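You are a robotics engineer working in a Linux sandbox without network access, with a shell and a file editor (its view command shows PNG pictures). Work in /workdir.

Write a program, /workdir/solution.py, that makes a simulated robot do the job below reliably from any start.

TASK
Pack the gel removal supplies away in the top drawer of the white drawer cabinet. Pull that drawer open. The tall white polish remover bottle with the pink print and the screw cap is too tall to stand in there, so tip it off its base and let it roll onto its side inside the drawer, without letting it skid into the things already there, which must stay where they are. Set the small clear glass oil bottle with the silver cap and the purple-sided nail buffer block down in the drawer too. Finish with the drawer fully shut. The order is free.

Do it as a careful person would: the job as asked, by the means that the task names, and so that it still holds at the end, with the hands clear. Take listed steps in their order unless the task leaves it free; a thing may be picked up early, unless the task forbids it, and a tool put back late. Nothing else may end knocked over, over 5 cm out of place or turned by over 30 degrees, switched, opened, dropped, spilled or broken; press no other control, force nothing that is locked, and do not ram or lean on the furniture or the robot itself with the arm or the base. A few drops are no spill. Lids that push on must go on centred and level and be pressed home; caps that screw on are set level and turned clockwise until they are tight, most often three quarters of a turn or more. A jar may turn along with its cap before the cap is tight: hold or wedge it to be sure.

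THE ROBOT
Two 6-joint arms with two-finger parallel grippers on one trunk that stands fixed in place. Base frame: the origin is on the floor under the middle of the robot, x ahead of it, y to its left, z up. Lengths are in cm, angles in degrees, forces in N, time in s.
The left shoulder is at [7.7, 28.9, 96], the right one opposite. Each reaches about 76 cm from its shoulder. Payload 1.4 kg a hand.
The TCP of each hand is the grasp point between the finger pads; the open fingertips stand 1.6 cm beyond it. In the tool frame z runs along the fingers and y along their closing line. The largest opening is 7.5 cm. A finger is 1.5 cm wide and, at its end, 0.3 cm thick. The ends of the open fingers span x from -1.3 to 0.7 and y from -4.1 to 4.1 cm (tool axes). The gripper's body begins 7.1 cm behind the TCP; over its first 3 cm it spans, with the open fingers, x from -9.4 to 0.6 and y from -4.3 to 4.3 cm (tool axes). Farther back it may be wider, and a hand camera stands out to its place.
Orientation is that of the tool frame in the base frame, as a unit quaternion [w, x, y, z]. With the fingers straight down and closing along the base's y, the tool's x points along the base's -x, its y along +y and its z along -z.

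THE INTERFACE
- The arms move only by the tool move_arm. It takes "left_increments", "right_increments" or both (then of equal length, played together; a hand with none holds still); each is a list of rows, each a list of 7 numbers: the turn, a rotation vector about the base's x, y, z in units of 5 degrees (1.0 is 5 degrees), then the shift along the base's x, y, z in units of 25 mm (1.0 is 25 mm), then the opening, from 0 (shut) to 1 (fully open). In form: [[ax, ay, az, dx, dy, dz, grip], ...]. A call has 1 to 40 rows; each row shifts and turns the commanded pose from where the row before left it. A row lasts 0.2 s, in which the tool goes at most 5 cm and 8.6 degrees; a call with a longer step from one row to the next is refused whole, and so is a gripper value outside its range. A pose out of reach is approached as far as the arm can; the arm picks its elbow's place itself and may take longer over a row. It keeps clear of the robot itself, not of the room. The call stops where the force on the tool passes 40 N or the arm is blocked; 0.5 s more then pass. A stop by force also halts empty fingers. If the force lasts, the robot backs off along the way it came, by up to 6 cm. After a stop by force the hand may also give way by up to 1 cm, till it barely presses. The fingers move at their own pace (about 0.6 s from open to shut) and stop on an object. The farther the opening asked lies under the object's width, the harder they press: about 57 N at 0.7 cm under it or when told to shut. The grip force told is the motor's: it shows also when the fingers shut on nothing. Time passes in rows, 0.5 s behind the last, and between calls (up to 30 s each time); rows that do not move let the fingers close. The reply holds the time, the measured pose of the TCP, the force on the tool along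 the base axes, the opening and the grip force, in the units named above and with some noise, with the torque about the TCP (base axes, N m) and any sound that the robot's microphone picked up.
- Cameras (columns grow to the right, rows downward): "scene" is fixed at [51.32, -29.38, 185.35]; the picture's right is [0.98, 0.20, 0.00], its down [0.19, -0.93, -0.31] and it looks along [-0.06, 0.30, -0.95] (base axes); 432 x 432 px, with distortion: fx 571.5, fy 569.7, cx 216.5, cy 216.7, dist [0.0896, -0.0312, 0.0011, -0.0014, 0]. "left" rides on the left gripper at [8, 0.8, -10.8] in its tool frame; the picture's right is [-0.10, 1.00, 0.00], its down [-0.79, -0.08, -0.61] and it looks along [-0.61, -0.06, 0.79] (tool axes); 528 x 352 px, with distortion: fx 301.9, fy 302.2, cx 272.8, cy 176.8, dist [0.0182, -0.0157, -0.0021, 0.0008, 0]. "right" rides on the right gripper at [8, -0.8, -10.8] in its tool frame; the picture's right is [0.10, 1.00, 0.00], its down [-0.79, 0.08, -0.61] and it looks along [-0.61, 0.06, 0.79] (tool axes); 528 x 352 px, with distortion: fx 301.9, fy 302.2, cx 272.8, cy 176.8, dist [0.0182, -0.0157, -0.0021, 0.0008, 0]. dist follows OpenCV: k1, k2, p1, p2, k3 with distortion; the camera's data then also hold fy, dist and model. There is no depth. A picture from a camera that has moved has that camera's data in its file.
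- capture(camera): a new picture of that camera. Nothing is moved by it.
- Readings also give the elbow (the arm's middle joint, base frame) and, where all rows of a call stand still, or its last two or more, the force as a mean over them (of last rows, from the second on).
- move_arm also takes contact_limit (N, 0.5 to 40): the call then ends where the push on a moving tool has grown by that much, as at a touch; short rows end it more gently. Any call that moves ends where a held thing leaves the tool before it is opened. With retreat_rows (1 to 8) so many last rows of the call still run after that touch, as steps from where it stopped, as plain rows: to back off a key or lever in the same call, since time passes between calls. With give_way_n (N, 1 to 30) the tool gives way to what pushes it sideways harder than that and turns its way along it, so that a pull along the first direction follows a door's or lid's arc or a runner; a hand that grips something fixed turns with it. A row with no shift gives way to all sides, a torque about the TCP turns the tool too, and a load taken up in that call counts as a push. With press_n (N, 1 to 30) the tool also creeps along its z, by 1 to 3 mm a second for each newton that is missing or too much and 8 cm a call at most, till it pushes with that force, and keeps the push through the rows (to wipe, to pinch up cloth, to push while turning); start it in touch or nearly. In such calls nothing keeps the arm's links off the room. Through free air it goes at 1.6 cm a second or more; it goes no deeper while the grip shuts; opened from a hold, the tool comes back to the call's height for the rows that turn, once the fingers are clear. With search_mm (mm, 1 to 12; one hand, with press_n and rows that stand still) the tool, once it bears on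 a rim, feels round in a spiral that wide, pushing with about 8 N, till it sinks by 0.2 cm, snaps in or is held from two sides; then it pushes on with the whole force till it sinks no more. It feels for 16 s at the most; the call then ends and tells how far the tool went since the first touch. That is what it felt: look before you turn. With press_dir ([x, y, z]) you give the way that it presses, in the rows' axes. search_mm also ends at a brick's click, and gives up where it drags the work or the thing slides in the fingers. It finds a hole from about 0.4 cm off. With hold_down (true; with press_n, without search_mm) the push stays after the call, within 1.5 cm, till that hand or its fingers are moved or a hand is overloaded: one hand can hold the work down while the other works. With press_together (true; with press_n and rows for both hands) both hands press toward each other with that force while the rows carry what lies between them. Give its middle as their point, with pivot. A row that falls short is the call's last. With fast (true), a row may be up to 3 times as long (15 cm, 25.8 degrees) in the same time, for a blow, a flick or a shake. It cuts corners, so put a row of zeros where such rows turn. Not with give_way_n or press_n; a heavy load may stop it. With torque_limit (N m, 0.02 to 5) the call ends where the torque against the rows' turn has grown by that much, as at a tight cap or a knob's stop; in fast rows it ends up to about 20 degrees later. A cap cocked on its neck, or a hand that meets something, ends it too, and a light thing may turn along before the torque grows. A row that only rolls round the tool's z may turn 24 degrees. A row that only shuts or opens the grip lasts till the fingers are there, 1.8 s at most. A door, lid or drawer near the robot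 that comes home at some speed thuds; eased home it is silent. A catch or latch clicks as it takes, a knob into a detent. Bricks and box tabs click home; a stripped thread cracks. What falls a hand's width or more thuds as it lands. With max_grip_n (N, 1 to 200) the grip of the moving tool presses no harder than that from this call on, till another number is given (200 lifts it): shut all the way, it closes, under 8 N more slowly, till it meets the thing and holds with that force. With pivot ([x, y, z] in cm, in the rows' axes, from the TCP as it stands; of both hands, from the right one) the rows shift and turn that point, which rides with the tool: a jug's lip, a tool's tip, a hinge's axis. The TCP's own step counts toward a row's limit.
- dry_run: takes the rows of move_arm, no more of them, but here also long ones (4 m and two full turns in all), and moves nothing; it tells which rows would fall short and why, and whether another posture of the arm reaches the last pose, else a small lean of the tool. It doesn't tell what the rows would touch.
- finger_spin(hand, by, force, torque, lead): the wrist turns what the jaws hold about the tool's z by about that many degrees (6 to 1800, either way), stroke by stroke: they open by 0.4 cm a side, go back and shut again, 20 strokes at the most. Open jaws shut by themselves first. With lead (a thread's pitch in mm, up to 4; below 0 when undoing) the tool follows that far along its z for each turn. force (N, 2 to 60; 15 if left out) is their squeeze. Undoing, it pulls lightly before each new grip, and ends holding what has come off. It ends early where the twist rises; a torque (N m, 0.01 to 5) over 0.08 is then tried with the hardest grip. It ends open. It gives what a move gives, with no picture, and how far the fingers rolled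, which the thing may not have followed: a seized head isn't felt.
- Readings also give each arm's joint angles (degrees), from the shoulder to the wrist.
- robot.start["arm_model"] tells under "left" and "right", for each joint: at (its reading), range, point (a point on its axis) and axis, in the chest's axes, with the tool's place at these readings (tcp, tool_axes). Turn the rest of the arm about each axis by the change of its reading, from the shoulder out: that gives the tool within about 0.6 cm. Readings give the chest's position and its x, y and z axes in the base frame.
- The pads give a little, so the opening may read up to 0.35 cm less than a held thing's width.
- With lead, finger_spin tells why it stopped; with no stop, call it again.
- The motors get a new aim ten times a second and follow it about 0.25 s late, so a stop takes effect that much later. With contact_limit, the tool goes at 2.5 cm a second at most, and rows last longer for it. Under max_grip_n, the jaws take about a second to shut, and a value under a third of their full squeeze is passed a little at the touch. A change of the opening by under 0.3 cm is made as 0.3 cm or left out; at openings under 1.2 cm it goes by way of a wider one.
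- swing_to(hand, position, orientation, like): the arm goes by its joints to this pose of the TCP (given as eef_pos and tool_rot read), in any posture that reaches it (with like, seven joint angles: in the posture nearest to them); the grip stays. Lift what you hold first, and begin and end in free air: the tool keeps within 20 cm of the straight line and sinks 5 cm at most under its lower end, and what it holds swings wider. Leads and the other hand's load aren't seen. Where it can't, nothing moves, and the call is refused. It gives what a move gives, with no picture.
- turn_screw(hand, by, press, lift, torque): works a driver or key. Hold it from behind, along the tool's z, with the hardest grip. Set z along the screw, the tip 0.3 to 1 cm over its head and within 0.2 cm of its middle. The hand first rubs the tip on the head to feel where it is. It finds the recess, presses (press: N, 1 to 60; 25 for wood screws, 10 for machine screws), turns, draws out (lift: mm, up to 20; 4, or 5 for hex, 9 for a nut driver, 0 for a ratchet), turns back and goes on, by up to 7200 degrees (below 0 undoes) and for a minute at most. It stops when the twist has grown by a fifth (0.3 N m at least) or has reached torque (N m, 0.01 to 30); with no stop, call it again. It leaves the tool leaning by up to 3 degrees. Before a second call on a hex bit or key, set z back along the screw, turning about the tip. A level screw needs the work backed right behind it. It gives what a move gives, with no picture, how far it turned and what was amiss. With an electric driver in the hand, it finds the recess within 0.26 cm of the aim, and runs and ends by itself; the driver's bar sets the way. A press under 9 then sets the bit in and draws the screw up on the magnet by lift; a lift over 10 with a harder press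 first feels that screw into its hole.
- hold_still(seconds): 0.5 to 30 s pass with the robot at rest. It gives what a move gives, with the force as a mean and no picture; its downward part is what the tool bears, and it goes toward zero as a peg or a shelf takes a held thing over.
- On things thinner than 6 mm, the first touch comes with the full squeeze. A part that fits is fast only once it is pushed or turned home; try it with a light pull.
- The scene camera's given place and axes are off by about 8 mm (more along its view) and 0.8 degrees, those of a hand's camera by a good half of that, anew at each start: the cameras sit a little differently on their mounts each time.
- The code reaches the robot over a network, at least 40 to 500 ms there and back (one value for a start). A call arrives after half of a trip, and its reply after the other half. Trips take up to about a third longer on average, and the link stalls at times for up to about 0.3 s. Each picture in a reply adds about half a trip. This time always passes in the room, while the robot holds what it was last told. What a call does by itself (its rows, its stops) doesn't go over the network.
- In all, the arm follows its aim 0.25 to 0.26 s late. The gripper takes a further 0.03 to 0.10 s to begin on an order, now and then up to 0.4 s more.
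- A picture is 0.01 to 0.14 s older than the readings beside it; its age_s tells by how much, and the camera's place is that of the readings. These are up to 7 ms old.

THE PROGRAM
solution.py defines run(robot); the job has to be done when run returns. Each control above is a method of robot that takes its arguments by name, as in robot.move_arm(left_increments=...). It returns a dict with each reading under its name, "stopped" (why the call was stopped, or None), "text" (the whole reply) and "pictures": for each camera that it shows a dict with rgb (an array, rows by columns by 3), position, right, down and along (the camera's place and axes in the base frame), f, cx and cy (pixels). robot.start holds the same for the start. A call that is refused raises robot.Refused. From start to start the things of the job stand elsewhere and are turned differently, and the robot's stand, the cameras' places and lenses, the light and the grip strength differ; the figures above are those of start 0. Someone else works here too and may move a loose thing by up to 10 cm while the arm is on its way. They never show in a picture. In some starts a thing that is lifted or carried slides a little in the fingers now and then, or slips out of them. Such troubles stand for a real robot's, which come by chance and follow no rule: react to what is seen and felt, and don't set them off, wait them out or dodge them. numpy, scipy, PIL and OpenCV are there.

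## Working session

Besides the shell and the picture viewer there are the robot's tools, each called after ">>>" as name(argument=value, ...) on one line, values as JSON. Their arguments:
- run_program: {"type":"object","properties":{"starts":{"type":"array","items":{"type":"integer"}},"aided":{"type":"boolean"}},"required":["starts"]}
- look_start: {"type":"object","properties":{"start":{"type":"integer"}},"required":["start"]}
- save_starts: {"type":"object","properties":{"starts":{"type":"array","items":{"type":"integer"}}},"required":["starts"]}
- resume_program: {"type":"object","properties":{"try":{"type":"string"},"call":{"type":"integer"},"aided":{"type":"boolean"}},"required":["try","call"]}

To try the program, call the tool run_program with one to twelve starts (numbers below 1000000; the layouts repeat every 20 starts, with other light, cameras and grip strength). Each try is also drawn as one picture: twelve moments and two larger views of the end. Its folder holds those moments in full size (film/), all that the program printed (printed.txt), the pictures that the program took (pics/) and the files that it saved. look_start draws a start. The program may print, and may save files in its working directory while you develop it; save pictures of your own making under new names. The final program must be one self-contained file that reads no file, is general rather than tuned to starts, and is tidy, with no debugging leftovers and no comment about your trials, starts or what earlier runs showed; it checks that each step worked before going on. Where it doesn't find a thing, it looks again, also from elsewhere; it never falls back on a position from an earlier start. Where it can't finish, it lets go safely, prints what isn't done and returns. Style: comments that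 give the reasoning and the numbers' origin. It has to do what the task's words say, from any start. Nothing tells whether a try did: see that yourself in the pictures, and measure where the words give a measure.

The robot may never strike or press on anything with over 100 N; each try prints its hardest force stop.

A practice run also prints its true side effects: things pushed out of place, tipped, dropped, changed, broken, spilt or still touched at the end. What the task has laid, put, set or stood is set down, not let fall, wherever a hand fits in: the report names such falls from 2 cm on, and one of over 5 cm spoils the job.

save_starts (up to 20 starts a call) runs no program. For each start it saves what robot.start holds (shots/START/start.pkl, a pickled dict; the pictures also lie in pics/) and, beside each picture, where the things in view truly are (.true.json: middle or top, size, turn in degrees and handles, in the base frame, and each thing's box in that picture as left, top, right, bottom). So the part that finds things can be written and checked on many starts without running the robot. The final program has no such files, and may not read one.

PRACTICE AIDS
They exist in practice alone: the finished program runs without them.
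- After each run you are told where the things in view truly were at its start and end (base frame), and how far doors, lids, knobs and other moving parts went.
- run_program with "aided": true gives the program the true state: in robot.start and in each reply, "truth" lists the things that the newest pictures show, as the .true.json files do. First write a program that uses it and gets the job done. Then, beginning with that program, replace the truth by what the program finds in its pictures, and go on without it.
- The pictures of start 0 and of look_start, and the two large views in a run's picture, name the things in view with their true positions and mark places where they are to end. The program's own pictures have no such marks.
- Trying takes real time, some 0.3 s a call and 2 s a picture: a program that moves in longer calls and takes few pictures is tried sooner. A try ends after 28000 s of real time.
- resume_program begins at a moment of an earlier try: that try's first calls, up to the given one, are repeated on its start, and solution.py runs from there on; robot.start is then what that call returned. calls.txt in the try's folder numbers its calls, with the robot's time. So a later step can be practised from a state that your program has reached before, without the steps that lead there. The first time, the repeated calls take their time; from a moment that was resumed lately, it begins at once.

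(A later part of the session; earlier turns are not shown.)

>>> run_program(starts=[115,111,135,100,101,102,104,105,106,108,110,112], aided=true)

```text
start 115: the program ran to its end; ended at 362 s after 127 calls; force stops 0; side effects: none; picture: runs/039_start115/film.png
truly, at the start (base frame, cm): top drawer middle [68.2, 42.8, 58.9], slid to 0.0 (shut 0.0, open 41.5); polish remover bottle middle [37.5, 64.0, 78.4], turned -92.0 degrees; cuticle oil bottle middle [4.1, 56.7, 78.6], turned -45.0 degrees; nail buffer middle [11.6, 53.1, 76.6], turned 94.0 degrees; desk towel middle [36.2, 55.5, 76.3], its own corners [[28.6, 56.3, 76.1], [28.8, 55.8, 76.3], [29.0, 55.9, 76.5], [29.0, 56.7, 76.6]], 27% lying open; lint-free wipe middle [25.3, 62.2, 76.1], its own corners [[20.7, 63.0, 76.1], [24.5, 58.3, 76.2], [29.7, 61.4, 76.1], [25.9, 66.1, 76.2]], 100% lying open; lid middle [43.6, 63.8, 78.4], turned -92.0 degrees; sanding bit middle [33.9, 67.1, 77.6], turned to -26.4 degrees (shut 0.0, open 360.0); oil brush cap middle [4.1, 56.7, 80.2], turned -45.0 degrees; lint-free wipe middle [20.3, 69.5, 76.1], its own corners [[15.8, 68.7, 76.1], [20.9, 65.5, 76.1], [24.7, 70.3, 76.1], [19.6, 73.4, 76.1]], 100% lying open; handpiece rest middle [39.9, 71.9, 76.9], turned -49.0 degrees; nail drill handpiece middle [39.8, 71.9, 77.6], turned -51.0 degrees
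truly, at the end (base frame, cm): top drawer middle [68.2, 42.8, 58.9], slid to 0.0 (shut 0.0, open 41.5); desk towel middle [36.2, 55.4, 76.3], its own corners [[28.6, 56.2, 76.1], [28.8, 55.7, 76.3], [29.0, 55.8, 76.5], [29.0, 56.6, 76.6]], 27% lying open; lint-free wipe middle [25.3, 62.2, 76.1], its own corners [[20.7, 63.0, 76.1], [24.5, 58.3, 76.2], [29.7, 61.4, 76.1], [25.9, 66.1, 76.2]], 100% lying open; sanding bit middle [33.9, 67.1, 77.6], turned to -28.0 degrees (shut 0.0, open 360.0); handpiece rest middle [39.9, 71.9, 76.9], turned -49.0 degrees; nail drill handpiece middle [39.8, 71.9, 77.6], turned -51.0 degrees; lint-free wipe middle [20.3, 69.5, 76.1], its own corners [[15.8, 68.7, 76.1], [20.9, 65.5, 76.1], [24.7, 70.3, 76.1], [19.6, 73.4, 76.1]], 100% lying open
truly, parts that move: top drawer slides from 0 (shut) to 415 (open) mm: 0 at the start, 0 to 352.7 on the way, 0 at the end; sanding bit turns from 0 (shut) to 360 (open) degrees: -26.4 at the start, -28 to -26.4 on the way, -28 at the end; second drawer slides from 0 (shut) to 415 (open) mm: 0 at the start, 0 to 0 on the way, 0 at the end; third drawer slides from 0 (shut) to 415 (open) mm: 0 at the start, 0 to 0 on the way, 0 at the end; fourth drawer slides from 0 (shut) to 415 (open) mm: 0 at the start, 0 to 0 on the way, 0 at the end; nail drill switch slides from 0 (shut) to 12 (open) mm: 0 at the start, 0 to 0 on the way, 0 at the end
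All three things are in the drawer, and it is shut.

start 111: the program ran to its end; ended at 444 s after 171 calls; force stops 0; side effects: none; picture: runs/039_start111/film.png
truly, at the start (base frame, cm): top drawer middle [88.5, -28.0, 58.9], slid to 0.0 (shut 0.0, open 41.5); polish remover bottle middle [56.7, 19.3, 82.6], turned -99.0 degrees; cuticle oil bottle middle [53.0, 31.3, 78.6], turned -90.0 degrees; nail buffer middle [45.0, 17.7, 76.6], turned 174.0 degrees; lid middle [56.7, 19.3, 88.7], turned -99.0 degrees; oil brush cap middle [53.0, 31.3, 80.2], turned -90.0 degrees
truly, at the end (base frame, cm): top drawer middle [88.5, -28.0, 58.9], slid to 0.0 (shut 0.0, open 41.5); cuticle oil bottle middle [100.8, -34.5, 59.1], turned 150.0 degrees
truly, parts that move: top drawer slides from 0 (shut) to 415 (open) mm: 0 at the start, 0 to 362.9 on the way, 0 at the end; second drawer slides from 0 (shut) to 415 (open) mm: 0 at the start, 0 to 0 on the way, 0 at the end; sanding bit turns from 0 (shut) to 360 (open) degrees: 0 at the start, 0 to 0 on the way, 0 at the end; third drawer slides from 0 (shut) to 415 (open) mm: 0 at the start, 0 to 0 on the way, 0 at the end; fourth drawer slides from 0 (shut) to 415 (open) mm: 0 at the start, 0 to 0 on the way, 0 at the end
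All three things are in the drawer, and it is shut.

start 135: the program ran to its end; ended at 337 s after 126 calls; force stops 0; side effects: none; picture: runs/039_start135/film.png
truly, at the start (base frame, cm): top drawer middle [68.2, 42.8, 58.9], slid to 0.0 (shut 0.0, open 41.5); polish remover bottle middle [37.5, 64.0, 78.4], turned -92.0 degrees; cuticle oil bottle middle [4.1, 56.7, 78.6], turned -45.0 degrees; nail buffer middle [11.7, 53.1, 76.6], turned 94.0 degrees; desk towel middle [36.3, 55.5, 76.3], its own corners [[28.6, 56.3, 76.1], [28.8, 55.7, 76.3], [29.0, 55.9, 76.5], [29.0, 56.6, 76.6]], 27% lying open; lint-free wipe middle [25.3, 62.2, 76.1], its own corners [[20.8, 63.0, 76.1], [24.5, 58.3, 76.2], [29.7, 61.4, 76.1], [26.0, 66.1, 76.2]], 100% lying open; lid middle [43.6, 63.8, 78.4], turned -92.0 degrees; oil brush cap middle [4.1, 56.7, 80.2], turned -45.0 degrees; lint-free wipe middle [20.3, 69.5, 76.1], its own corners [[15.8, 68.7, 76.1], [20.9, 65.5, 76.1], [24.8, 70.2, 76.1], [19.6, 73.4, 76.1]], 100% lying open; handpiece rest middle [39.9, 71.9, 76.9], turned -49.0 degrees; nail drill handpiece middle [39.8, 71.9, 77.6], turned -51.0 degrees
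truly, at the end (base frame, cm): top drawer middle [68.2, 42.8, 58.9], slid to 0.0 (shut 0.0, open 41.5); desk towel middle [36.3, 55.5, 76.3], its own corners [[28.6, 56.3, 76.1], [28.8, 55.8, 76.3], [29.0, 55.9, 76.5], [29.0, 56.7, 76.6]], 27% lying open; lint-free wipe middle [25.3, 62.2, 76.1], its own corners [[20.8, 63.0, 76.1], [24.5, 58.3, 76.2], [29.7, 61.4, 76.1], [26.0, 66.1, 76.2]], 100% lying open; nail drill handpiece middle [39.8, 71.9, 77.6], turned -51.0 degrees; handpiece rest middle [39.9, 71.9, 76.9], turned -49.0 degrees; lint-free wipe middle [20.3, 69.5, 76.1], its own corners [[15.8, 68.7, 76.1], [20.9, 65.5, 76.1], [24.8, 70.2, 76.1], [19.6, 73.4, 76.1]], 100% lying open
truly, parts that move: top drawer slides from 0 (shut) to 415 (open) mm: 0 at the start, 0 to 353.9 on the way, 0 at the end; second drawer slides from 0 (shut) to 415 (open) mm: 0 at the start, 0 to 0 on the way, 0 at the end; third drawer slides from 0 (shut) to 415 (open) mm: 0 at the start, 0 to 0 on the way, 0 at the end; fourth drawer slides from 0 (shut) to 415 (open) mm: 0 at the start, 0 to 0 on the way, 0 at the end; speed dial turns from 0 (shut) to 270 (open) degrees: 0 at the start, 0 to 0 on the way, 0 at the end; sanding bit turns from 0 (shut) to 360 (open) degrees: -23.6 at the start, -23.8 to -23.6 on the way, -23.8 at the end
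All three things are in the drawer, and it is shut.

start 100: the program ran to its end; ended at 328 s after 125 calls; force stops 0; side effects: none; picture: runs/039_start100/film.png
truly, at the start (base frame, cm): top drawer middle [83.5, -18.0, 58.9], slid to 0.0 (shut 0.0, open 41.5); polish remover bottle middle [56.3, 26.4, 82.6], turned 173.0 degrees; cuticle oil bottle middle [48.0, 26.7, 78.6], turned -90.0 degrees; nail buffer middle [43.4, 18.3, 76.6], turned -159.0 degrees; oil brush cap middle [48.0, 26.7, 80.2], turned -90.0 degrees; lid middle [56.3, 26.4, 88.7], turned 173.0 degrees
truly, at the end (base frame, cm): top drawer middle [83.5, -18.0, 58.9], slid to 0.0 (shut 0.0, open 41.5); cuticle oil bottle middle [86.3, -16.8, 59.1], turned 133.0 degrees; lint-free wipe middle [68.5, 34.8, 76.1], its own corners [[64.7, 37.4, 76.1], [66.2, 31.5, 76.1], [72.2, 32.1, 76.1], [70.8, 38.0, 76.1]], 100% lying open; lint-free wipe middle [66.9, 26.1, 76.1], its own corners [[64.2, 29.9, 76.1], [63.6, 23.9, 76.2], [69.5, 22.4, 76.1], [70.1, 28.4, 76.2]], 100% lying open; swatch stick middle [70.5, 50.3, 76.5], turned 86.0 degrees
truly, parts that move: top drawer slides from 0 (shut) to 415 (open) mm: 0 at the start, 0 to 363.6 on the way, 0 at the end; second drawer slides from 0 (shut) to 415 (open) mm: 0 at the start, 0 to 0 on the way, 0 at the end; third drawer slides from 0 (shut) to 415 (open) mm: 0 at the start, 0 to 0 on the way, 0 at the end; fourth drawer slides from 0 (shut) to 415 (open) mm: 0 at the start, 0 to 0 on the way, 0 at the end; sanding bit turns from 0 (shut) to 360 (open) degrees: 0 at the start, 0 to 0 on the way, 0 at the end; speed dial turns from 0 (shut) to 270 (open) degrees: 0 at the start, 0 to 0 on the way,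 0 at the end
All three things are in the drawer, and it is shut.

start 101: the program ran to its end; ended at 480 s after 163 calls; force stops 0; side effects: none; picture: runs/039_start101/film.png
truly, at the start (base frame, cm): top drawer middle [83.5, -18.0, 58.9], slid to 0.0 (shut 0.0, open 41.5); polish remover bottle middle [61.9, 33.4, 82.6], turned -100.0 degrees; cuticle oil bottle middle [48.0, 36.8, 78.6], turned -90.0 degrees; nail buffer middle [42.3, 31.9, 76.6], turned 78.0 degrees; oil brush cap middle [48.0, 36.8, 80.2], turned -90.0 degrees
truly, at the end (base frame, cm): top drawer middle [83.4, -18.0, 58.9], slid to 0.1 (shut 0.0, open 41.5); cuticle oil bottle middle [96.4, -22.0, 59.1], turned 88.0 degrees; lint-free wipe middle [68.5, 34.8, 76.1], its own corners [[64.7, 37.4, 76.1], [66.2, 31.5, 76.1], [72.2, 32.1, 76.1], [70.8, 38.0, 76.1]], 100% lying open; lint-free wipe middle [66.9, 26.1, 76.1], its own corners [[64.2, 29.9, 76.1], [63.6, 23.9, 76.2], [69.5, 22.4, 76.1], [70.1, 28.4, 76.2]], 100% lying open; swatch stick middle [70.5, 50.3, 76.5], turned 86.0 degrees
truly, parts that move: top drawer slides from 0 (shut) to 415 (open) mm: 0 at the start, 0 to 362.5 on the way, 1 at the end; second drawer slides from 0 (shut) to 415 (open) mm: 0 at the start, 0 to 0 on the way, 0 at the end; third drawer slides from 0 (shut) to 415 (open) mm: 0 at the start, 0 to 0 on the way, 0 at the end; fourth drawer slides from 0 (shut) to 415 (open) mm: 0 at the start, 0 to 0 on the way, 0 at the end; sanding bit turns from 0 (shut) to 360 (open) degrees: 0 at the start, 0 to 0 on the way, 0 at the end
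polish remover bottle: the fingers didn't close on it
polish remover bottle: it doesn't lie as thought
nail buffer: it doesn't lie as thought
All three things are in the drawer, and it is shut.

start 102: the program ran to its end; ended at 367 s after 126 calls; force stops 0; side effects: none; picture: runs/039_start102/film.png
truly, at the start (base frame, cm): top drawer middle [83.5, -13.0, 58.9], slid to 0.0 (shut 0.0, open 41.5); polish remover bottle middle [50.9, 16.7, 82.6], turned -157.0 degrees; cuticle oil bottle middle [48.0, 24.5, 78.6], turned -90.0 degrees; nail buffer middle [38.7, 21.5, 76.6], turned 168.0 degrees; lid middle [50.9, 16.7, 88.7], turned -157.0 degrees; oil brush cap middle [48.0, 24.5, 80.2], turned -90.0 degrees
truly, at the end (base frame, cm): top drawer middle [83.4, -13.0, 58.9], slid to 0.02 (shut 0.0, open 41.5); polish remover bottle middle [94.8, -3.1, 58.9], turned -81.0 degrees; cuticle oil bottle middle [97.2, -12.9, 59.1], turned 90.0 degrees; lint-free wipe middle [68.5, 39.8, 76.1], its own corners [[64.7, 42.4, 76.1], [66.2, 36.5, 76.1], [72.2, 37.1, 76.1], [70.8, 43.0, 76.1]], 100% lying open; lint-free wipe middle [66.9, 31.1, 76.1], its own corners [[64.3, 34.9, 76.1], [63.6, 28.9, 76.2], [69.5, 27.4, 76.1], [70.1, 33.4, 76.2]], 100% lying open
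truly, parts that move: top drawer slides from 0 (shut) to 415 (open) mm: 0 at the start, 0 to 368.1 on the way, 0.2 at the end; second drawer slides from 0 (shut) to 415 (open) mm: 0 at the start, 0 to 0 on the way, 0 at the end; third drawer slides from 0 (shut) to 415 (open) mm: 0 at the start, 0 to 0 on the way, 0 at the end; fourth drawer slides from 0 (shut) to 415 (open) mm: 0 at the start, 0 to 0 on the way, 0 at the end; sanding bit turns from 0 (shut) to 360 (open) degrees: 0 at the start, 0 to 0 on the way, 0 at the end
All three things are in the drawer, and it is shut.

start 104: the program ran to its end; ended at 427 s after 153 calls; force stops 0; side effects: none; picture: runs/039_start104/film.png
truly, at the start (base frame, cm): top drawer middle [83.5, -13.0, 58.9], slid to 0.0 (shut 0.0, open 41.5); polish remover bottle middle [56.2, 29.3, 82.6], turned -92.0 degrees; cuticle oil bottle middle [48.0, 32.2, 78.6], turned -90.0 degrees; nail buffer middle [39.7, 21.6, 76.6], turned -158.0 degrees; oil brush cap middle [48.0, 32.2, 80.2], turned -90.0 degrees; lid middle [56.2, 29.3, 88.7], turned -92.0 degrees
truly, at the end (base frame, cm): top drawer middle [83.5, -13.0, 58.9], slid to 0.0 (shut 0.0, open 41.5); polish remover bottle middle [94.4, -9.4, 58.9], turned 89.0 degrees; cuticle oil bottle middle [98.8, -18.8, 59.1], turned 90.0 degrees; lint-free wipe middle [68.5, 39.8, 76.1], its own corners [[64.7, 42.4, 76.1], [66.2, 36.5, 76.1], [72.2, 37.1, 76.1], [70.8, 43.0, 76.1]], 100% lying open; lint-free wipe middle [66.9, 31.1, 76.1], its own corners [[64.3, 34.9, 76.1], [63.6, 28.9, 76.2], [69.5, 27.4, 76.1], [70.1, 33.4, 76.2]], 100% lying open; swatch stick middle [70.5, 55.3, 76.5], turned 86.0 degrees
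truly, parts that move: top drawer slides from 0 (shut) to 415 (open) mm: 0 at the start, 0 to 370 on the way, 0 at the end; second drawer slides from 0 (shut) to 415 (open) mm: 0 at the start, 0 to 0 on the way, 0 at the end; third drawer slides from 0 (shut) to 415 (open) mm: 0 at the start, 0 to 0 on the way, 0 at the end; sanding bit turns from 0 (shut) to 360 (open) degrees: 0 at the start, 0 to 0 on the way, 0 at the end; fourth drawer slides from 0 (shut) to 415 (open) mm: 0 at the start, 0 to 0 on the way, 0 at the end
nail buffer: it isn't where it was
All three things are in the drawer, and it is shut.

start 105: the program ran to its end; ended at 357 s after 132 calls; force stops 0; side effects: none; picture: runs/039_start105/film.png
truly, at the start (base frame, cm): top drawer middle [83.5, -8.0, 58.9], slid to 0.0 (shut 0.0, open 41.5); polish remover bottle middle [46.4, 21.1, 82.6], turned -38.0 degrees; cuticle oil bottle middle [54.3, 33.0, 78.6], turned -90.0 degrees; nail buffer middle [46.5, 31.5, 76.6], turned -93.0 degrees; lid middle [46.4, 21.1, 88.7], turned -38.0 degrees; oil brush cap middle [54.3, 33.0, 80.2], turned -90.0 degrees
truly, at the end (base frame, cm): top drawer middle [83.5, -8.0, 58.9], slid to 0.0 (shut 0.0, open 41.5); nail buffer middle [98.3, -5.1, 57.2], turned -134.0 degrees; lint-free wipe middle [66.9, 36.1, 76.1], its own corners [[64.2, 39.9, 76.1], [63.6, 33.9, 76.2], [69.5, 32.4, 76.1], [70.1, 38.4, 76.2]], 100% lying open; lint-free wipe middle [68.5, 44.8, 76.1], its own corners [[64.7, 47.4, 76.1], [66.1, 41.5, 76.1], [72.2, 42.2, 76.1], [70.8, 48.0, 76.1]], 100% lying open
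truly, parts that move: top drawer slides from 0 (shut) to 415 (open) mm: 0 at the start, 0 to 373 on the way, 0 at the end; second drawer slides from 0 (shut) to 415 (open) mm: 0 at the start, 0 to 0 on the way, 0 at the end; third drawer slides from 0 (shut) to 415 (open) mm: 0 at the start, 0 to 0 on the way, 0 at the end; fourth drawer slides from 0 (shut) to 415 (open) mm: 0 at the start, 0 to 0 on the way, 0 at the end; sanding bit turns from 0 (shut) to 360 (open) degrees: 0 at the start, 0 to 0 on the way, 0 at the end
All three things are in the drawer, and it is shut.

start 106: the program ran to its end; ended at 332 s after 129 calls; force stops 0; side effects: none; picture: runs/039_start106/film.png
truly, at the start (base frame, cm): top drawer middle [83.5, -13.0, 58.9], slid to 0.0 (shut 0.0, open 41.5); polish remover bottle middle [56.2, 15.3, 82.6], turned -146.0 degrees; cuticle oil bottle middle [48.0, 24.3, 78.6], turned -90.0 degrees; nail buffer middle [46.6, 18.9, 76.6], turned -95.0 degrees; oil brush cap middle [48.0, 24.3, 80.2], turned -90.0 degrees; lid middle [56.2, 15.3, 88.7], turned -146.0 degrees
truly, at the end (base frame, cm): top drawer middle [83.4, -13.0, 58.9], slid to 0.02 (shut 0.0, open 41.5); cuticle oil bottle middle [85.8, -9.5, 59.1], turned -120.0 degrees; lint-free wipe middle [68.5, 39.8, 76.1], its own corners [[64.7, 42.4, 76.1], [66.1, 36.5, 76.1], [72.2, 37.2, 76.1], [70.8, 43.0, 76.1]], 100% lying open; lint-free wipe middle [66.9, 31.1, 76.1], its own corners [[64.2, 34.9, 76.1], [63.6, 28.9, 76.2], [69.5, 27.4, 76.1], [70.1, 33.4, 76.2]], 100% lying open; swatch stick middle [70.5, 55.3, 76.5], turned 86.0 degrees
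truly, parts that move: top drawer slides from 0 (shut) to 415 (open) mm: 0 at the start, 0 to 360.9 on the way, 0.2 at the end; second drawer slides from 0 (shut) to 415 (open) mm: 0 at the start, 0 to 0 on the way, 0 at the end; third drawer slides from 0 (shut) to 415 (open) mm: 0 at the start, 0 to 0 on the way, 0 at the end; sanding bit turns from 0 (shut) to 360 (open) degrees: 0 at the start, 0 to 0 on the way, 0 at the end; fourth drawer slides from 0 (shut) to 415 (open) mm: 0 at the start, 0 to 0 on the way, 0 at the end
All three things are in the drawer, and it is shut.

start 108: the program ran to its end; ended at 484 s after 189 calls; force stops 0; side effects: oil bottle on the floor; oil bottle/cap on the floor; picture: runs/039_start108/film.png
truly, at the start (base frame, cm): top drawer middle [83.5, -13.0, 58.9], slid to 0.0 (shut 0.0, open 41.5); polish remover bottle middle [54.1, 17.7, 82.6], turned 171.0 degrees; cuticle oil bottle middle [48.0, 33.4, 78.6], turned -90.0 degrees; nail buffer middle [39.9, 32.6, 76.6], turned 151.0 degrees; lid middle [54.1, 17.7, 88.7], turned 171.0 degrees; oil brush cap middle [48.0, 33.4, 80.2], turned -90.0 degrees
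truly, at the end (base frame, cm): top drawer middle [83.5, -13.0, 58.9], slid to 0.0 (shut 0.0, open 41.5); cuticle oil bottle middle [45.9, -5.4, 1.7], turned -12.0 degrees; nail buffer middle [89.6, -19.6, 57.2], turned -87.0 degrees; lint-free wipe middle [68.5, 39.8, 76.1], its own corners [[64.7, 42.4, 76.1], [66.2, 36.5, 76.1], [72.2, 37.1, 76.1], [70.8, 43.0, 76.1]], 100% lying open; lint-free wipe middle [66.9, 31.1, 76.1], its own corners [[64.3, 34.9, 76.1], [63.6, 28.9, 76.2], [69.5, 27.4, 76.1], [70.1, 33.4, 76.2]], 100% lying open; swatch stick middle [70.5, 55.3, 76.5], turned 86.0 degrees
truly, parts that move: top drawer slides from 0 (shut) to 415 (open) mm: 0 at the start, 0 to 351.2 on the way, 0 at the end; second drawer slides from 0 (shut) to 415 (open) mm: 0 at the start, 0 to 0 on the way, 0 at the end; third drawer slides from 0 (shut) to 415 (open) mm: 0 at the start, 0 to 0 on the way, 0 at the end; fourth drawer slides from 0 (shut) to 415 (open) mm: 0 at the start, 0 to 0 on the way, 0 at the end; sanding bit turns from 0 (shut) to 360 (open) degrees: 0 at the start, 0 to 0 on the way, 0 at the end
oil bottle: the right arm was stopped: stopped in row 9 (right hand): the held thing left the tool; the commanded pose i
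The oil bottle isn't to be found.
Not done: the oil bottle isn't packed as it should be.

start 110: the program ran to its end; ended at 441 s after 160 calls; force stops 0; side effects: none; picture: runs/039_start110/film.png
truly, at the start (base frame, cm): top drawer middle [83.5, -18.0, 58.9], slid to 0.0 (shut 0.0, open 41.5); polish remover bottle middle [47.0, 9.9, 82.6], turned -20.0 degrees; cuticle oil bottle middle [48.0, 36.0, 78.6], turned -90.0 degrees; nail buffer middle [42.3, 18.7, 76.6], turned -162.0 degrees; lid middle [47.0, 9.9, 88.7], turned -20.0 degrees; oil brush cap middle [48.0, 36.0, 80.2], turned -90.0 degrees; lint-free wipe middle [66.9, 26.1, 76.1], its own corners [[64.2, 29.9, 76.1], [63.6, 23.9, 76.2], [69.5, 22.4, 76.1], [70.1, 28.4, 76.2]], 100% lying open
truly, at the end (base frame, cm): top drawer middle [83.4, -18.0, 58.9], slid to 0.05 (shut 0.0, open 41.5); cuticle oil bottle middle [88.8, -22.7, 59.1], turned 165.0 degrees; lint-free wipe middle [68.5, 34.8, 76.1], its own corners [[64.7, 37.4, 76.1], [66.2, 31.5, 76.1], [72.2, 32.1, 76.1], [70.8, 38.0, 76.1]], 100% lying open; lint-free wipe middle [66.9, 26.1, 76.1], its own corners [[64.2, 29.9, 76.1], [63.6, 23.9, 76.2], [69.5, 22.4, 76.1], [70.1, 28.4, 76.2]], 100% lying open; swatch stick middle [70.5, 50.3, 76.5], turned 86.0 degrees
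truly, parts that move: top drawer slides from 0 (shut) to 415 (open) mm: 0 at the start, 0 to 362.3 on the way, 0.5 at the end; second drawer slides from 0 (shut) to 415 (open) mm: 0 at the start, 0 to 0 on the way, 0 at the end; third drawer slides from 0 (shut) to 415 (open) mm: 0 at the start, 0 to 0 on the way, 0 at the end; fourth drawer slides from 0 (shut) to 415 (open) mm: 0 at the start, 0 to 0 on the way, 0 at the end; sanding bit turns from 0 (shut) to 360 (open) degrees: 0 at the start, 0 to 0 on the way, 0 at the end
nail buffer: it isn't where it was
oil bottle: it doesn't lie as thought
All three things are in the drawer, and it is shut.

start 112: the program ran to its end; ended at 506 s after 182 calls; force stops 0; side effects: none; picture: runs/039_start112/film.png
truly, at the start (base frame, cm): top drawer middle [83.5, -18.0, 58.9], slid to 0.0 (shut 0.0, open 41.5); polish remover bottle middle [45.4, 22.2, 82.6], turned -27.0 degrees; cuticle oil bottle middle [53.0, 23.0, 78.6], turned -90.0 degrees; nail buffer middle [50.1, 13.1, 76.6], turned -107.0 degrees; lid middle [45.4, 22.2, 88.7], turned -27.0 degrees; oil brush cap middle [53.0, 23.0, 80.2], turned -90.0 degrees
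truly, at the end (base frame, cm): top drawer middle [83.4, -18.0, 58.9], slid to 0.01 (shut 0.0, open 41.5); cuticle oil bottle middle [97.2, -23.1, 59.1], turned 179.0 degrees; lint-free wipe middle [68.5, 34.8, 76.1], its own corners [[64.7, 37.4, 76.1], [66.2, 31.5, 76.1], [72.2, 32.1, 76.1], [70.8, 38.0, 76.1]], 100% lying open; lint-free wipe middle [66.9, 26.1, 76.1], its own corners [[64.2, 29.9, 76.1], [63.6, 23.9, 76.2], [69.5, 22.4, 76.1], [70.1, 28.4, 76.2]], 100% lying open; swatch stick middle [70.5, 50.3, 76.5], turned 86.0 degrees
truly, parts that move: top drawer slides from 0 (shut) to 415 (open) mm: 0 at the start, 0 to 358.9 on the way, 0.1 at the end; second drawer slides from 0 (shut) to 415 (open) mm: 0 at the start, 0 to 0 on the way, 0 at the end; sanding bit turns from 0 (shut) to 360 (open) degrees: 0 at the start, 0 to 0 on the way, 0 at the end; third drawer slides from 0 (shut) to 415 (open) mm: 0 at the start, 0 to 0 on the way, 0 at the end; fourth drawer slides from 0 (shut) to 415 (open) mm: 0 at the start, 0 to 0 on the way, 0 at the end
nail buffer: it isn't where it was
All three things are in the drawer, and it is shut.
```

```bash
cd /workdir && python dev/chk.py 039; cut -c1-220 runs/039_start108/log.txt | sed 's/{.*//' | grep -n "oil\|fingers\|==\|PRINT\|touched\|STOP" | sed -n 1,200p | tail -75
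```

```text
39_start100 moved [0.1 0.  0.1] pol [30.7 11.2] t90 cut [22.3  1.2] t0 nai [32.8 -5.4] t0 ang 9
39_start101 moved [0. 0. 0.] pol [29.7  6.1] t90 cut [32.5 -4. ] t0 nai [25.3 -5.4] t0 ang 8
39_start102 moved [0. 0. 0.] pol [30.8  9.9] t90 cut [33.2  0.1] t0 nai [28.8 -7.3] t0 ang 9
39_start104 moved [0. 0. 0.] pol [30.4  3.6] t90 cut [34.8 -5.8] t0 nai [26.1 -6.3] t0 ang -1
39_start105 moved [0. 0. 0.] pol [30.1 11.3] t90 cut [22.9  2.9] t0 nai [34.3  2.9] t0 ang 8
39_start106 moved [0. 0. 0.] pol [30.1 10.5] t90 cut [21.8  3.5] t0 nai [26.7 -4.9] t0 ang 0
39_start108 moved [0. 0. 0.] pol [29.7  3.1] t90 nai [25.6 -6.6] t0 ang -9
39_start110 moved [0. 0. 0.] pol [29.5  8.3] t90 cut [24.9 -4.7] t0 nai [33.3 -5.9] t0 ang 9
39_start111 moved [0. 0. 0.] pol [30.  8.] t90 cut [31.8 -6.5] t0 nai [24.1 -3.5] t0 ang 7
39_start112 moved [0. 0. 0.] pol [29.5  5.9] t90 cut [33.2 -5.1] t0 nai [25.8 -5.2] t0 ang 2
39_start115 moved [0. 0. 0.] pol [31.2  6. ] t90 cut [33.7 -2.9] t0 nai [25.4 -4.8] t0 ang -17
39_start135 moved [0. 0. 0.] pol [29.5  6.2] t90 cut [26.1 -6.4] t0 nai [33.4 -7.1] t0 ang -12
2:0 == finding the cabinet
8:19 == done finding the cabinet cpu 4 pull 0.0 
10:19 == looking
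13:27    oil 0.50 ok [-16.07  47.28  79.72] h 7.2 yaw -3 sight 1.00 err [-0.36 -0.34  0.12] tilt 0
15:27 == done looking cpu 3 pull 0.0 
17:27 == opening
20:45 fingers right (0, 30.0) -> 1.24 at [ 0.24 -0.02 59.66] slack [-0.   -0.04  0.02]
22:65 fingers right (3.6,) -> 3.59 at [-35.54   0.04  60.35] slack [-0.   -0.04  0.02]
26:73 == done opening cpu 5 pull 35.3 
29:73 == polish remover bottle
34:92 fingers left (0, 20.0) -> 4.4 at [-10.11  31.24  83.83] slack [ 0.07 -0.05  0.02]
35:105 touched [ 0.38 -0.29  0.65] F [-4.3, 4.4, 3.4]
36:108 fingers left (6.800000000000001,) -> 6.78 at [-12.46   7.35  65.05] slack [ 0.07 -0.05  0.02]
37:110 == done polish remover bottle cpu 3 pull 35.3 
39:110 == polish remover bottle
43:124 fingers right (1.7,) -> 1.7 at [-19.78   7.52  73.09] slack [-0.03 -0.18 -0.07]
49:136 == done polish remover bottle cpu 2 pull 35.3 
50:136 plan oil bottle cost 3.7 ('left', array([ 0., -0., -1.]), np.float64(3.5), 'lean', 0, 'z', 80)
53:136 == oil bottle
55:152    oil 0.55 ok [-16.49  47.    79.95] h 7.2 yaw -0 sight 1.00 err [-0.24 -0.08  0.35] tilt 0
58:156    oil 0.59 ok [-16.48  47.2   79.86] h 7.2 yaw -1 sight 1.00 err [-0.23  0.13  0.26] tilt 0
59:164 fingers left (0, 15.0) -> 3.48 at [-16.57  47.32  79.02] slack [ 0.05  0.1  -0.06]
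60:177 touched [0.04 0.07 0.48] F [-1.6, 1.2, 7.2]
61:180 fingers left (5.88,) -> 5.89 at [-21.43  29.46  79.29] slack [ 0.05  0.1  -0.06]
62:182 == done oil bottle cpu 4 pull 35.3 
63:182 plan oil bottle cost 1.4 ('right', array([ 0.29,  0.5 , -0.82]), np.float64(3.5), 'lean', 0.0, 'z', 60)
66:182 == oil bottle
68:198   PUT oil left meant [-21.47  29.37  80.08] desk err [0.09 0.09 0.48] tilt 0
70:198    oil 0.45 ok [-21.29  28.68  79.1 ] h 7.2 yaw 59 sight 1.00 err [ 0.27 -0.6  -0.5 ] tilt 0
73:202    oil 0.48 ok [-21.21  28.67  79.28] h 7.2 yaw 58 sight 1.00 err [ 0.34 -0.61 -0.32] tilt 0
74:210 fingers right (0, 15.0) -> 3.48 at [-21.24  28.67  78.56] slack [ 0.09 -0.07 -0.  ]
76:216 PRINT oil bottle: the right arm was stopped: stopped in row 9 (right hand): the held thing left the tool; the commanded pose is now the measured one
77:220 == FAILED oil bottle cpu 4 pull 35.3 
79:220 == looking
83:228    oil 0.24 no [22.41 22.74 77.63] h 3.5 yaw 88 sight 1.00 err [40.77 14.48 75.93] tilt 90
126:325    oil 0.23 no [-28.5   24.16  78.6 ] h 7.2 yaw 36 sight 0.54 err [-10.15  15.88  76.9 ] tilt 90
136:341    oil 0.23 no [-26.25  26.24  77.59] h 3.5 yaw -95 sight 0.96 err [-7.89 17.95 75.89] tilt 90
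140:351 PRINT The oil bottle isn't to be found.
141:351 == done looking cpu 48 pull 35.3 
144:351 == nail buffer
149:372 touched [-0.14  0.06  0.06] F [-1.0, 0.7, 6.8]
150:377 fingers left (0, 8.0) -> 2.35 at [-24.79  46.42  77.57] slack [-0.12  0.06  0.14]
151:389 touched [ 0.01  0.01 -0.16] F [-4.2, 1.5, 5.0]
152:391 fingers left (4.75,) -> 4.78 at [-23.55  27.22  77.71] slack [-0.12  0.06  0.14]
153:394 == done nail buffer cpu 2 pull 35.3 
156:394 == nail buffer
162:411 touched [-0.04  0.14  0.09] F [-1.9, 0.1, 4.4]
163:417 fingers right (0, 8.0) -> 2.3 at [-23.52  26.95  77.53] slack [-0.07  0.07 -0.03]
164:431 touched [ 0.1  -0.04 -0.29] F [-11.2, 0.8, 7.8]
165:434 fingers right (4.699999999999999,) -> 4.72 at [-9.78 -6.63 58.26] slack [-0.07  0.07 -0.03]
172:442 == done nail buffer cpu 4 pull 35.3 
174:442 == shutting
175:455 fingers right (0, 30.0) -> 1.13 at [-35.44   0.3   60.3 ] slack [-0.11  0.07 -0.05]
178:471 fingers right (3.6,) -> 3.59 at [ 0.4   0.5  59.38] slack [-0.11  0.07 -0.05]
181:479 == done shutting cpu 2 pull 0.0 
182:479 == parking
183:484 == done parking cpu 0 pull 0.0 
184:484 == parking
185:484 == done parking cpu 0 pull 0.0 
186:484 PRINT Not done: the oil bottle isn't packed as it should be.
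```

```bash
cd /workdir && cat src/40_body.py
```

```text
# --------------------------------------------------------------------------
# Moving.
# --------------------------------------------------------------------------

FULL_GAP = 7.5
ROW_SHIFT, ROW_TURN = 2.5, 5.0      # the units of move_arm's rows
MAX_ROWS = 40
# Friction leaves each joint this far behind its command; measured by swinging the joints to and fro.
DEAD_BAND = np.array([0.2, 0.65, 0.35, 0.3, 0.3, 0.3])
# Joints at which an arm is raised out of the other's way and clear of the furniture.
PARK = {"left": np.array([25.0, -5.0, 110.0, 50.0, 0.0, 0.0]),
        "right": np.array([-25.0, -5.0, 110.0, 50.0, 0.0, 0.0])}


class Trouble(Exception):
    """A step didn't come out as it should."""


def paced(p, R, speed):
    """A path's poses at the ends of rows of 0.2 s; a turn of 2 degrees counts like a shift of 1 cm."""
    turns = to_rotvec(R[1:] @ np.swapaxes(R[:-1], 1, 2))
    length = np.maximum(np.linalg.norm(np.diff(p, axis=0), axis=1), np.linalg.norm(turns, axis=1) / 2) + 1e-6
    gone = np.r_[0, np.cumsum(length)]
    count = int(np.ceil(gone[-1] / (0.2 * speed))) + 2
    pace = np.minimum(np.minimum(np.arange(1, count + 1), np.arange(count, 0, -1)), 3.0)
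    marks = np.r_[0, np.cumsum(pace)] / pace.sum() * gone[-1]
    leg = np.clip(np.searchsorted(gone, marks) - 1, 0, len(length) - 1)
    part = ((marks - gone[leg]) / length[leg])[:, None]
    return p[leg] + part * (p[leg + 1] - p[leg]), from_rotvec(part * turns[leg]) @ R[leg]


class Hand:
    """One arm: where it is, what it would hit, and moves along planned paths.

    The joints are soft, so the tool rests a little off its command (aim).  Each
    joint is led by its dead band, and what is left over in free air (slack) is
    learnt and aimed off.  The softness also makes touching safe: the tool presses
    with about 4 N for each cm that its aim lies beyond what it touches.
    """

    def __init__(self, robot, name, readings):
        self.robot = robot
        self.name = name
        self.readings = readings        # the latest reply, shared between the hands
        self.arm = Arm(robot.start, name)
        self.aim = self.read_pose()
        self.slack = np.zeros(6)        # aim less reading in free air: shift and rotation vector
        self.skew = np.zeros(3)         # true less read orientation, about the wrist's axes
        self.opening = FULL_GAP
        self.load = None                # what is held: name, its centre and axes in the tool's frame
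        self.width = 0.0                # the fingers' gap on it
        self.unloaded = self.slack      # the slack to go back to on letting go
        self.shunned = []               # joint positions at which something went wrong
        self.heard = ""
        self.other = None
        self.room = UnknownRoom()
        self.rng = np.random.default_rng(0)
        # The camera in the tool's frame, with the open fingers in its picture.
        p, R = self.aim
        self.camera = View(robot.start["pictures"][name]).moved(R.T, p, -p)
        mount, score = find_mount(self.camera, self.read("finger_gap"))
        self.mount = mount * (score > 0.2)      # a poorer fit is worse than the camera's given place
        self.camera.eye += self.mount
        for body in finger_bodies(FULL_GAP):
            self.camera.hide(body, 12)

    # ---- state

    def read(self, key):
        return self.readings[f"{self.name}_{key}"]

    def read_pose(self):
        w, x, y, z = self.read("tool_rot")
        return np.array(self.read("eef_pos"), float), Rotation.from_quat([x, y, z, w]).as_matrix()

    def joints(self):
        return self.arm.inverse(*self.pose())[0]

    def wrist_axes(self, p, R):
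        """The tool's axes without the last joint's roll; the wrist's play turns about these."""
        return R @ turn(2, -self.arm.inverse(p, R)[0][..., 5])

    def skewed(self, p, R, sign):
        """The true pose that goes with a read one (sign 1), or the read pose for a true one (sign -1)."""
        wrist = self.wrist_axes(p, R)
        return p, wrist @ from_rotvec(sign * self.skew) @ np.swapaxes(wrist, -1, -2) @ R

    def pose(self):
        """Where the tool truly is, as far as known."""
        return self.skewed(*self.read_pose(), 1)

    def held(self):
        """The thing in the fingers, where it is now."""
        name, centre, axes = self.load
        p, R = self.pose()
        return Thing(name, p + R @ centre, R @ axes)

    def look(self):
        """A picture from the hand's camera, placed as truly as is known, with the own fingers marked."""
        p, R = self.read_pose()
        view = View(self.robot.capture(camera=self.name)["pictures"][self.name])
        view.eye += R @ self.mount
        for body in finger_bodies(self.read("finger_gap")):
            view.hide(p + body @ R.T, 3)
        return view.moved(self.pose()[1] @ R.T, p)

    # ---- planning

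    def clearance(self, q, gap, without=(), graze=False, now=False):
        """Least distance of the arm from everything else, for a stack of joint positions.

        With graze the fingers may come down close to the desk or the drawer's floor.  Plans
        count on an empty hand and the other arm parked; with now, both are taken as they are.
        """
        centres, radii, tips = self.arm.balls(q, gap)
        if now and self.load:
            p, R, _ = self.arm.forward(q)
            local, more = Thing(*self.load).balls()
            centres = np.concatenate([centres, p[..., None, :] + local @ np.swapaxes(R, -1, -2)], -2)
            radii = np.r_[radii, more]
        leeway = np.where(np.arange(len(radii)) < tips, 3.0, 0.5) if graze else 0.0
        near = np.min([b.distance(centres) for b in self.room.supports()], 0) + leeway
        for box in self.room.obstacles(without):
            near = np.minimum(near, box.distance(centres))
        theirs, their_radii, _ = self.other.arm.balls(self.other.joints() if now else PARK[self.other.name], FULL_GAP)
        for c, r in zip(theirs[their_radii > 1.5][::2], their_radii[their_radii > 1.5][::2]):
            near = np.minimum(near, np.linalg.norm(centres - c, axis=-1) - r - 4.0)
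        return (near - radii).min(-1)

    def margin(self, p, R):
        """How many degrees the joints have to spare when the tool is truly at these poses."""
        return np.minimum(self.arm.inverse(p, R)[1], self.arm.inverse(*self.skewed(p, R, -1))[1])

    def quality(self, p, R, gap, **kind):
        """How well poses can be taken, in cm of clearance; 3 degrees short of a joint's limit count as 1 cm."""
        if not len(p):
            return np.zeros(0)
        q, value = self.arm.inverse(p, R)[0], self.margin(p, R) / 3.0
        for bad in self.shunned:
            value[np.abs(q - bad).max(-1) < 8.0] = 0.0
        reached = value > 0
        if reached.any():
            value[reached] = np.minimum(value[reached], self.clearance(q[reached], gap, **kind))
        return value

    def shun(self, p, R):
        """Keep later plans away from this pose."""
        self.shunned.append(self.arm.inverse(p, R)[0])

    def route(self, goal):
        """A path through the joints' space, by two points on the way, that keeps well clear of everything."""
        start, rng = self.joints(), self.rng
        share = np.linspace(0, 1, 9)[1:, None]
        ends = self.clearance(np.array([start, goal]), self.opening, now=True)
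        for count, spread in ((1, 0.0), (150, 12.0), (600, 35.0)):
            at = np.sort(rng.uniform(0, 1, (count, 2, 1)), 1)
            vias = start + at * (goal - start) + spread * rng.normal(size=(count, 2, 6)) * [0.7, 1, 1, 1, 0.5, 0.5]
            vias[..., 1] -= spread * rng.uniform(0, 2, (count, 1))       # a shoulder that leans back lifts the hand
            vias = np.clip(vias, JOINT_LOW + 3, JOINT_HIGH - 3)
            stops = [np.broadcast_to(start, (count, 6)), vias[:, 0], vias[:, 1], np.broadcast_to(goal, (count, 6))]
            q = np.concatenate([a[:, None] + share * (b - a)[:, None] for a, b in zip(stops, stops[1:])], 1)
            free = self.clearance(q, self.opening, now=True)
            steps = np.abs(np.diff(q, axis=1, prepend=stops[0][:, None])) @ [1, 1, 0.8, 0.4, 0.3, 0.2]
            cost = (steps * (1 + np.maximum(4.0 - free, 0) ** 2)).sum(1)
            passable = free.min(1) > min(1.5, ends.min() - 0.3)
            if passable.any() and (spread or free.min() > min(4.0, ends.min() - 0.1)):
                best = np.where(passable, cost, np.inf).argmin()
                return np.concatenate([np.linspace(a[best], b[best], 20) for a, b in zip(stops, stops[1:])])
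        raise Trouble(f"the {self.name} arm finds no free way")

    # ---- moving

    def send(self, rows, **options):
        """Play rows of (turn, shift); returns why they were stopped, or None."""
        grip = float(np.clip(self.opening / FULL_GAP, 0, 1))
        # A row may go 5 cm and 8.6 degrees at most.
        parts = (np.linalg.norm(rows.reshape(-1, 2, 3), axis=2) // (8.5, 4.9)).max(1).astype(int) + 1
        rows = np.repeat(rows / parts[:, None], parts, 0)
        for first in range(0, len(rows), MAX_ROWS):
            part = rows[first:first + MAX_ROWS]
            scaled = [[*map(float, r[:3] / ROW_TURN), *map(float, r[3:] / ROW_SHIFT), grip] for r in part]
            try:
                reply = self.robot.move_arm(**{f"{self.name}_increments": scaled}, **options)
            except self.robot.Refused as refusal:
                return str(refusal)
            self.readings.update(reply)
            self.heard += str(reply.get("heard", ""))
            short = "out of reach" in reply["text"]
            if reply["stopped"] or short:
                # Either way the robot drops the rest of the command and holds where it is.
                self.aim = self.read_pose()
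                return reply["stopped"] or "out of reach"
            p, R = self.aim
            for r in part:
                p, R = p + r[3:], from_rotvec(r[:3]) @ R
            self.aim = p, R
        return None

    def follow(self, p, R, speed, strain=0.0):
        """Take the tool through true poses at a speed in cm/s, easing in and out.

        strain is a shift of the aim that is there from the first row on, to keep up a push.
        """
        p, R = self.skewed(np.reshape(p, (-1, 3)), np.reshape(R, (-1, 3, 3)), -1)
        p, R = (np.concatenate([[now], ahead]) for now, ahead in zip(self.read_pose(), (p, R)))
        q = self.arm.inverse(*paced(p, R, speed))[0]
        lead = np.zeros_like(q)
        for i, step in enumerate(np.diff(q, axis=0)):
            lead[i + 1] = np.clip(lead[i] + 4.0 * step, -DEAD_BAND, DEAD_BAND)
        p, R, _ = self.arm.forward(q + lead)
        p, R = p + self.slack[:3] + strain, from_rotvec(self.slack[3:]) @ R

        # The old aim may lie some way off; it is blended into the path in steps of about 0.7 cm.
        shift, twist = self.aim[0] - p[0], to_rotvec(self.aim[1] @ R[0].T)
        count = int(max(np.linalg.norm(shift), np.linalg.norm(twist) / 2) / 0.7) + 1
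        index = np.maximum(np.arange(1 - count, len(p)), 0)
        left = np.clip(1 - np.arange(len(index)) / count, 0, 1)[:, None]
        p, R = p[index] + left * shift, from_rotvec(left * twist) @ R[index]
        return self.send(np.c_[to_rotvec(R[1:] @ np.swapaxes(R[:-1], 1, 2)), np.diff(p, axis=0)])

    def glide(self, p, R, speed):
        """Follow poses through free air, and learn the slack from where the tool comes to rest."""
        stopped = self.follow(p, R, speed)
        p, R = np.reshape(p, (-1, 3))[-1], np.reshape(R, (-1, 3, 3))[-1]
        if stopped:
            self.shun(p, R)
            raise Trouble(f"the {self.name} arm was stopped: {stopped}")
        there, axes = self.pose()
        miss = np.r_[p - there, to_rotvec(R @ axes.T)]
        limit = np.repeat([2.0, 4.0], 3)
        self.slack = np.clip(self.slack + 0.7 * miss, -limit, limit)
        return np.linalg.norm(miss[:3])

    def move(self, p, R=None, speed=8.0, within=np.inf):
        """Straight through free air, and again till the tool is within so many cm."""
        R = self.pose()[1] if R is None else R
        for attempt in range(3):
            if self.glide(p, R, speed) < within:
                break

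    def travel(self, p, R):
        """To a pose by a free way.  Only one arm works at a time."""
        self.other.park()
        self.travel_joints(self.arm.inverse(p, R)[0])

    def travel_joints(self, goal):
        p, R, _ = self.arm.forward(self.route(goal))
        self.glide(p[1:], R[1:], 13.0 if self.load else 18.0)

    def park(self):
        if np.abs(PARK[self.name] - self.joints()).max() > 10:
            self.travel_joints(PARK[self.name])

    def fingers(self, opening, force=None):
        """Open or shut the fingers, and wait for them."""
        self.opening = opening
        self.send(np.zeros((3, 6)), **({"max_grip_n": force} if force else {}))
        return self.read("finger_gap")

    def relax(self):
        """Take the strain off: aim at where the tool is, so that it doesn't jump when it comes free."""
        self.follow(*self.pose(), 8.0)

    def touch_down(self, p, R):
        """Lower the tool to a pose and on, till it stays behind its aim: it then bears on something with 2 to 4 N."""
        for depth in np.arange(0.3, 4.5, 0.5):
            stopped = self.follow(p - depth * UP, R, 2.5)
            if self.pose()[0][2] - (p[2] - depth) > 0.45:
                return
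            if stopped:
                break
        self.shun(p, R)
        raise Trouble(f"the {self.name} hand feels no ground under it")

    def creep(self, way, done):
        """Work against a catch in short steps till done() says so.  Returns whether it came to that.

        A catch gives way slowly, so the steps shrink to nothing short of the robot's limit of 40 N.
        """
        waits = 0
        for _ in range(60):
            step = np.interp(np.linalg.norm(self.read("contact_force")), (10, 18, 28, 34), (0.8, 0.5, 0.2, 0.0))
            waits += step < 0.05
            if waits > 5 or self.send(np.r_[0, 0, 0, step * way][None]):
                break
            if done():
                return True
        return False

    def withdraw(self, distance=9.0):
        """Straight up or back along the fingers, whichever is freer."""
        p, R = self.pose()
        ways = unit([UP, UP - R[:, 2], -R[:, 2]])
        stops = p + np.array([0.3, 0.6, 1.0])[:, None, None] * distance * ways
        free = self.clearance(self.arm.inverse(stops, R)[0], self.opening, graze=True, now=True)
        free = np.minimum(np.minimum(free, self.margin(stops, R) / 3), 2.0)
        self.follow(stops[-1, free.sum(0).argmax()], R, 7.0)
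```

```bash
cd /workdir && sed -n 63,82p runs/039_start108/log.txt | cut -c1-700; grep -n "" runs/039_start108/calls.txt | awk -F: '$1>=68 && $1<=100' | cut -c1-230; ls runs/039_start108/film runs/039_start108 | head -60
```

```text
182 plan oil bottle cost 1.4 ('right', array([ 0.29,  0.5 , -0.82]), np.float64(3.5), 'lean', 0.0, 'z', 60)
182 plan nail buffer cost 12.9 ('left', array([ 0.08, -0.04, -1.  ]), np.float64(2.7), 'lean', 0, 'z', 77)
182 planned in 6.3
182 == oil bottle
198 look 11 right at [-24.1   25.02  86.4 ] z [ 0.29  0.51 -0.81]
198   PUT oil left meant [-21.47  29.37  80.08] desk err [0.09 0.09 0.48] tilt 0
198    nai 0.41 ok [-23.49  45.62  76.19] h 1.3 yaw 148 sight 0.69 err [ 0.86 -0.66 -0.41] tilt 0
198    oil 0.45 ok [-21.29  28.68  79.1 ] h 7.2 yaw 59 sight 1.00 err [ 0.27 -0.6  -0.5 ] tilt 0
202 look 12 right at [-22.64  26.65  81.78] z [ 0.3   0.49 -0.82]
202    nai 0.32 no [-13.13  42.84  76.78] h 2.7 yaw 62 sight 1.00 err [11.22 -3.44  0.18] tilt 0
202    oil 0.48 ok [-21.21  28.67  79.28] h 7.2 yaw 58 sight 1.00 err [ 0.34 -0.61 -0.32] tilt 0
210 fingers right (0, 15.0) -> 3.48 at [-21.24  28.67  78.56] slack [ 0.09 -0.07 -0.  ]
216   SEND right stopped in row 9 (right hand): the held thing left the tool; the commanded pose is now the measured one ['heard: thud, thud', 'stopped in row 9 (right hand): the held thing left the tool; the commanded pose is now the measured one'] at [-14.72  20.71  84.78]
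216 PRINT oil bottle: the right arm was stopped: stopped in row 9 (right hand): the held thing left the tool; the commanded pose is now the measured one
220 == FAILED oil bottle cpu 4 pull 35.3 {'nai': (array([-23.95,  45.93,  76.65]), False), 'pol': (array([-5.15,  3.22, 58.95]), np.True_)}
220 planned in 0.0
220 == looking
228 look 13 left at [-33.56  22.75 104.37] z [ 0.31 -0.09 -0.95]
228    nai 0.59 ok [-24.19  46.26  76.32] h 1.3 yaw 149 sight 1.00 err [ 0.16 -0.02 -0.28] tilt 0
228    pol 0.67 ok [-6.07  3.67 58.94] h 4.8 yaw -9 sight 1.00 err [-0.4  -0.1   0.04] tilt 90
68:68 178.1 s move_arm
69:69 179.5 s move_arm
70:70 181.9 s move_arm
71:71 193.6 s move_arm
72:72 198.3 s move_arm
73:73 198.3 s capture
74:74 202.0 s move_arm
75:75 202.1 s capture
76:76 204.8 s move_arm
77:77 206.6 s move_arm
78:78 210.2 s move_arm
79:79 212.0 s move_arm
80:80 215.8 s move_arm
81:81 217.8 s move_arm
82:82 219.9 s move_arm
83:83 224.4 s move_arm
84:84 227.6 s move_arm
85:85 227.7 s capture
86:86 231.9 s move_arm
87:87 232.0 s capture
88:88 236.6 s move_arm
89:89 236.7 s capture
90:90 243.1 s move_arm
91:91 243.2 s capture
92:92 248.9 s move_arm
93:93 249.2 s capture
94:94 253.0 s move_arm
95:95 253.1 s capture
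96:96 258.2 s move_arm
97:97 258.3 s capture
98:98 262.2 s move_arm
99:99 262.2 s capture
100:100 266.6 s move_arm
runs/039_start108:
calls.txt
film
film.png
log.txt
look_00.pkl
look_01.pkl
look_02.pkl
look_03.pkl
look_04.pkl
look_05.pkl
look_06.pkl
look_07.pkl
look_08.pkl
look_09.pkl
look_10.pkl
look_11.pkl
look_12.pkl
look_13.pkl
look_14.pkl
look_15.pkl
look_16.pkl
look_17.pkl
look_18.pkl
look_19.pkl
look_20.pkl
look_21.pkl
look_22.pkl
look_23.pkl
look_24.pkl
look_25.pkl
look_26.pkl
look_27.pkl
look_28.pkl
look_29.pkl
look_30.pkl
look_31.pkl
look_32.pkl
look_33.pkl
look_34.pkl
look_35.pkl
look_36.pkl
look_37.pkl
look_38.pkl
look_39.pkl
look_40.pkl
look_41.pkl
look_42.pkl
pics
printed.txt
solution.py

runs/039_start108/film:
00_0s.png
01_34s.png
02_52s.png
03_79s.png
04_106s.png
05_130s.png
06_182s.png
```

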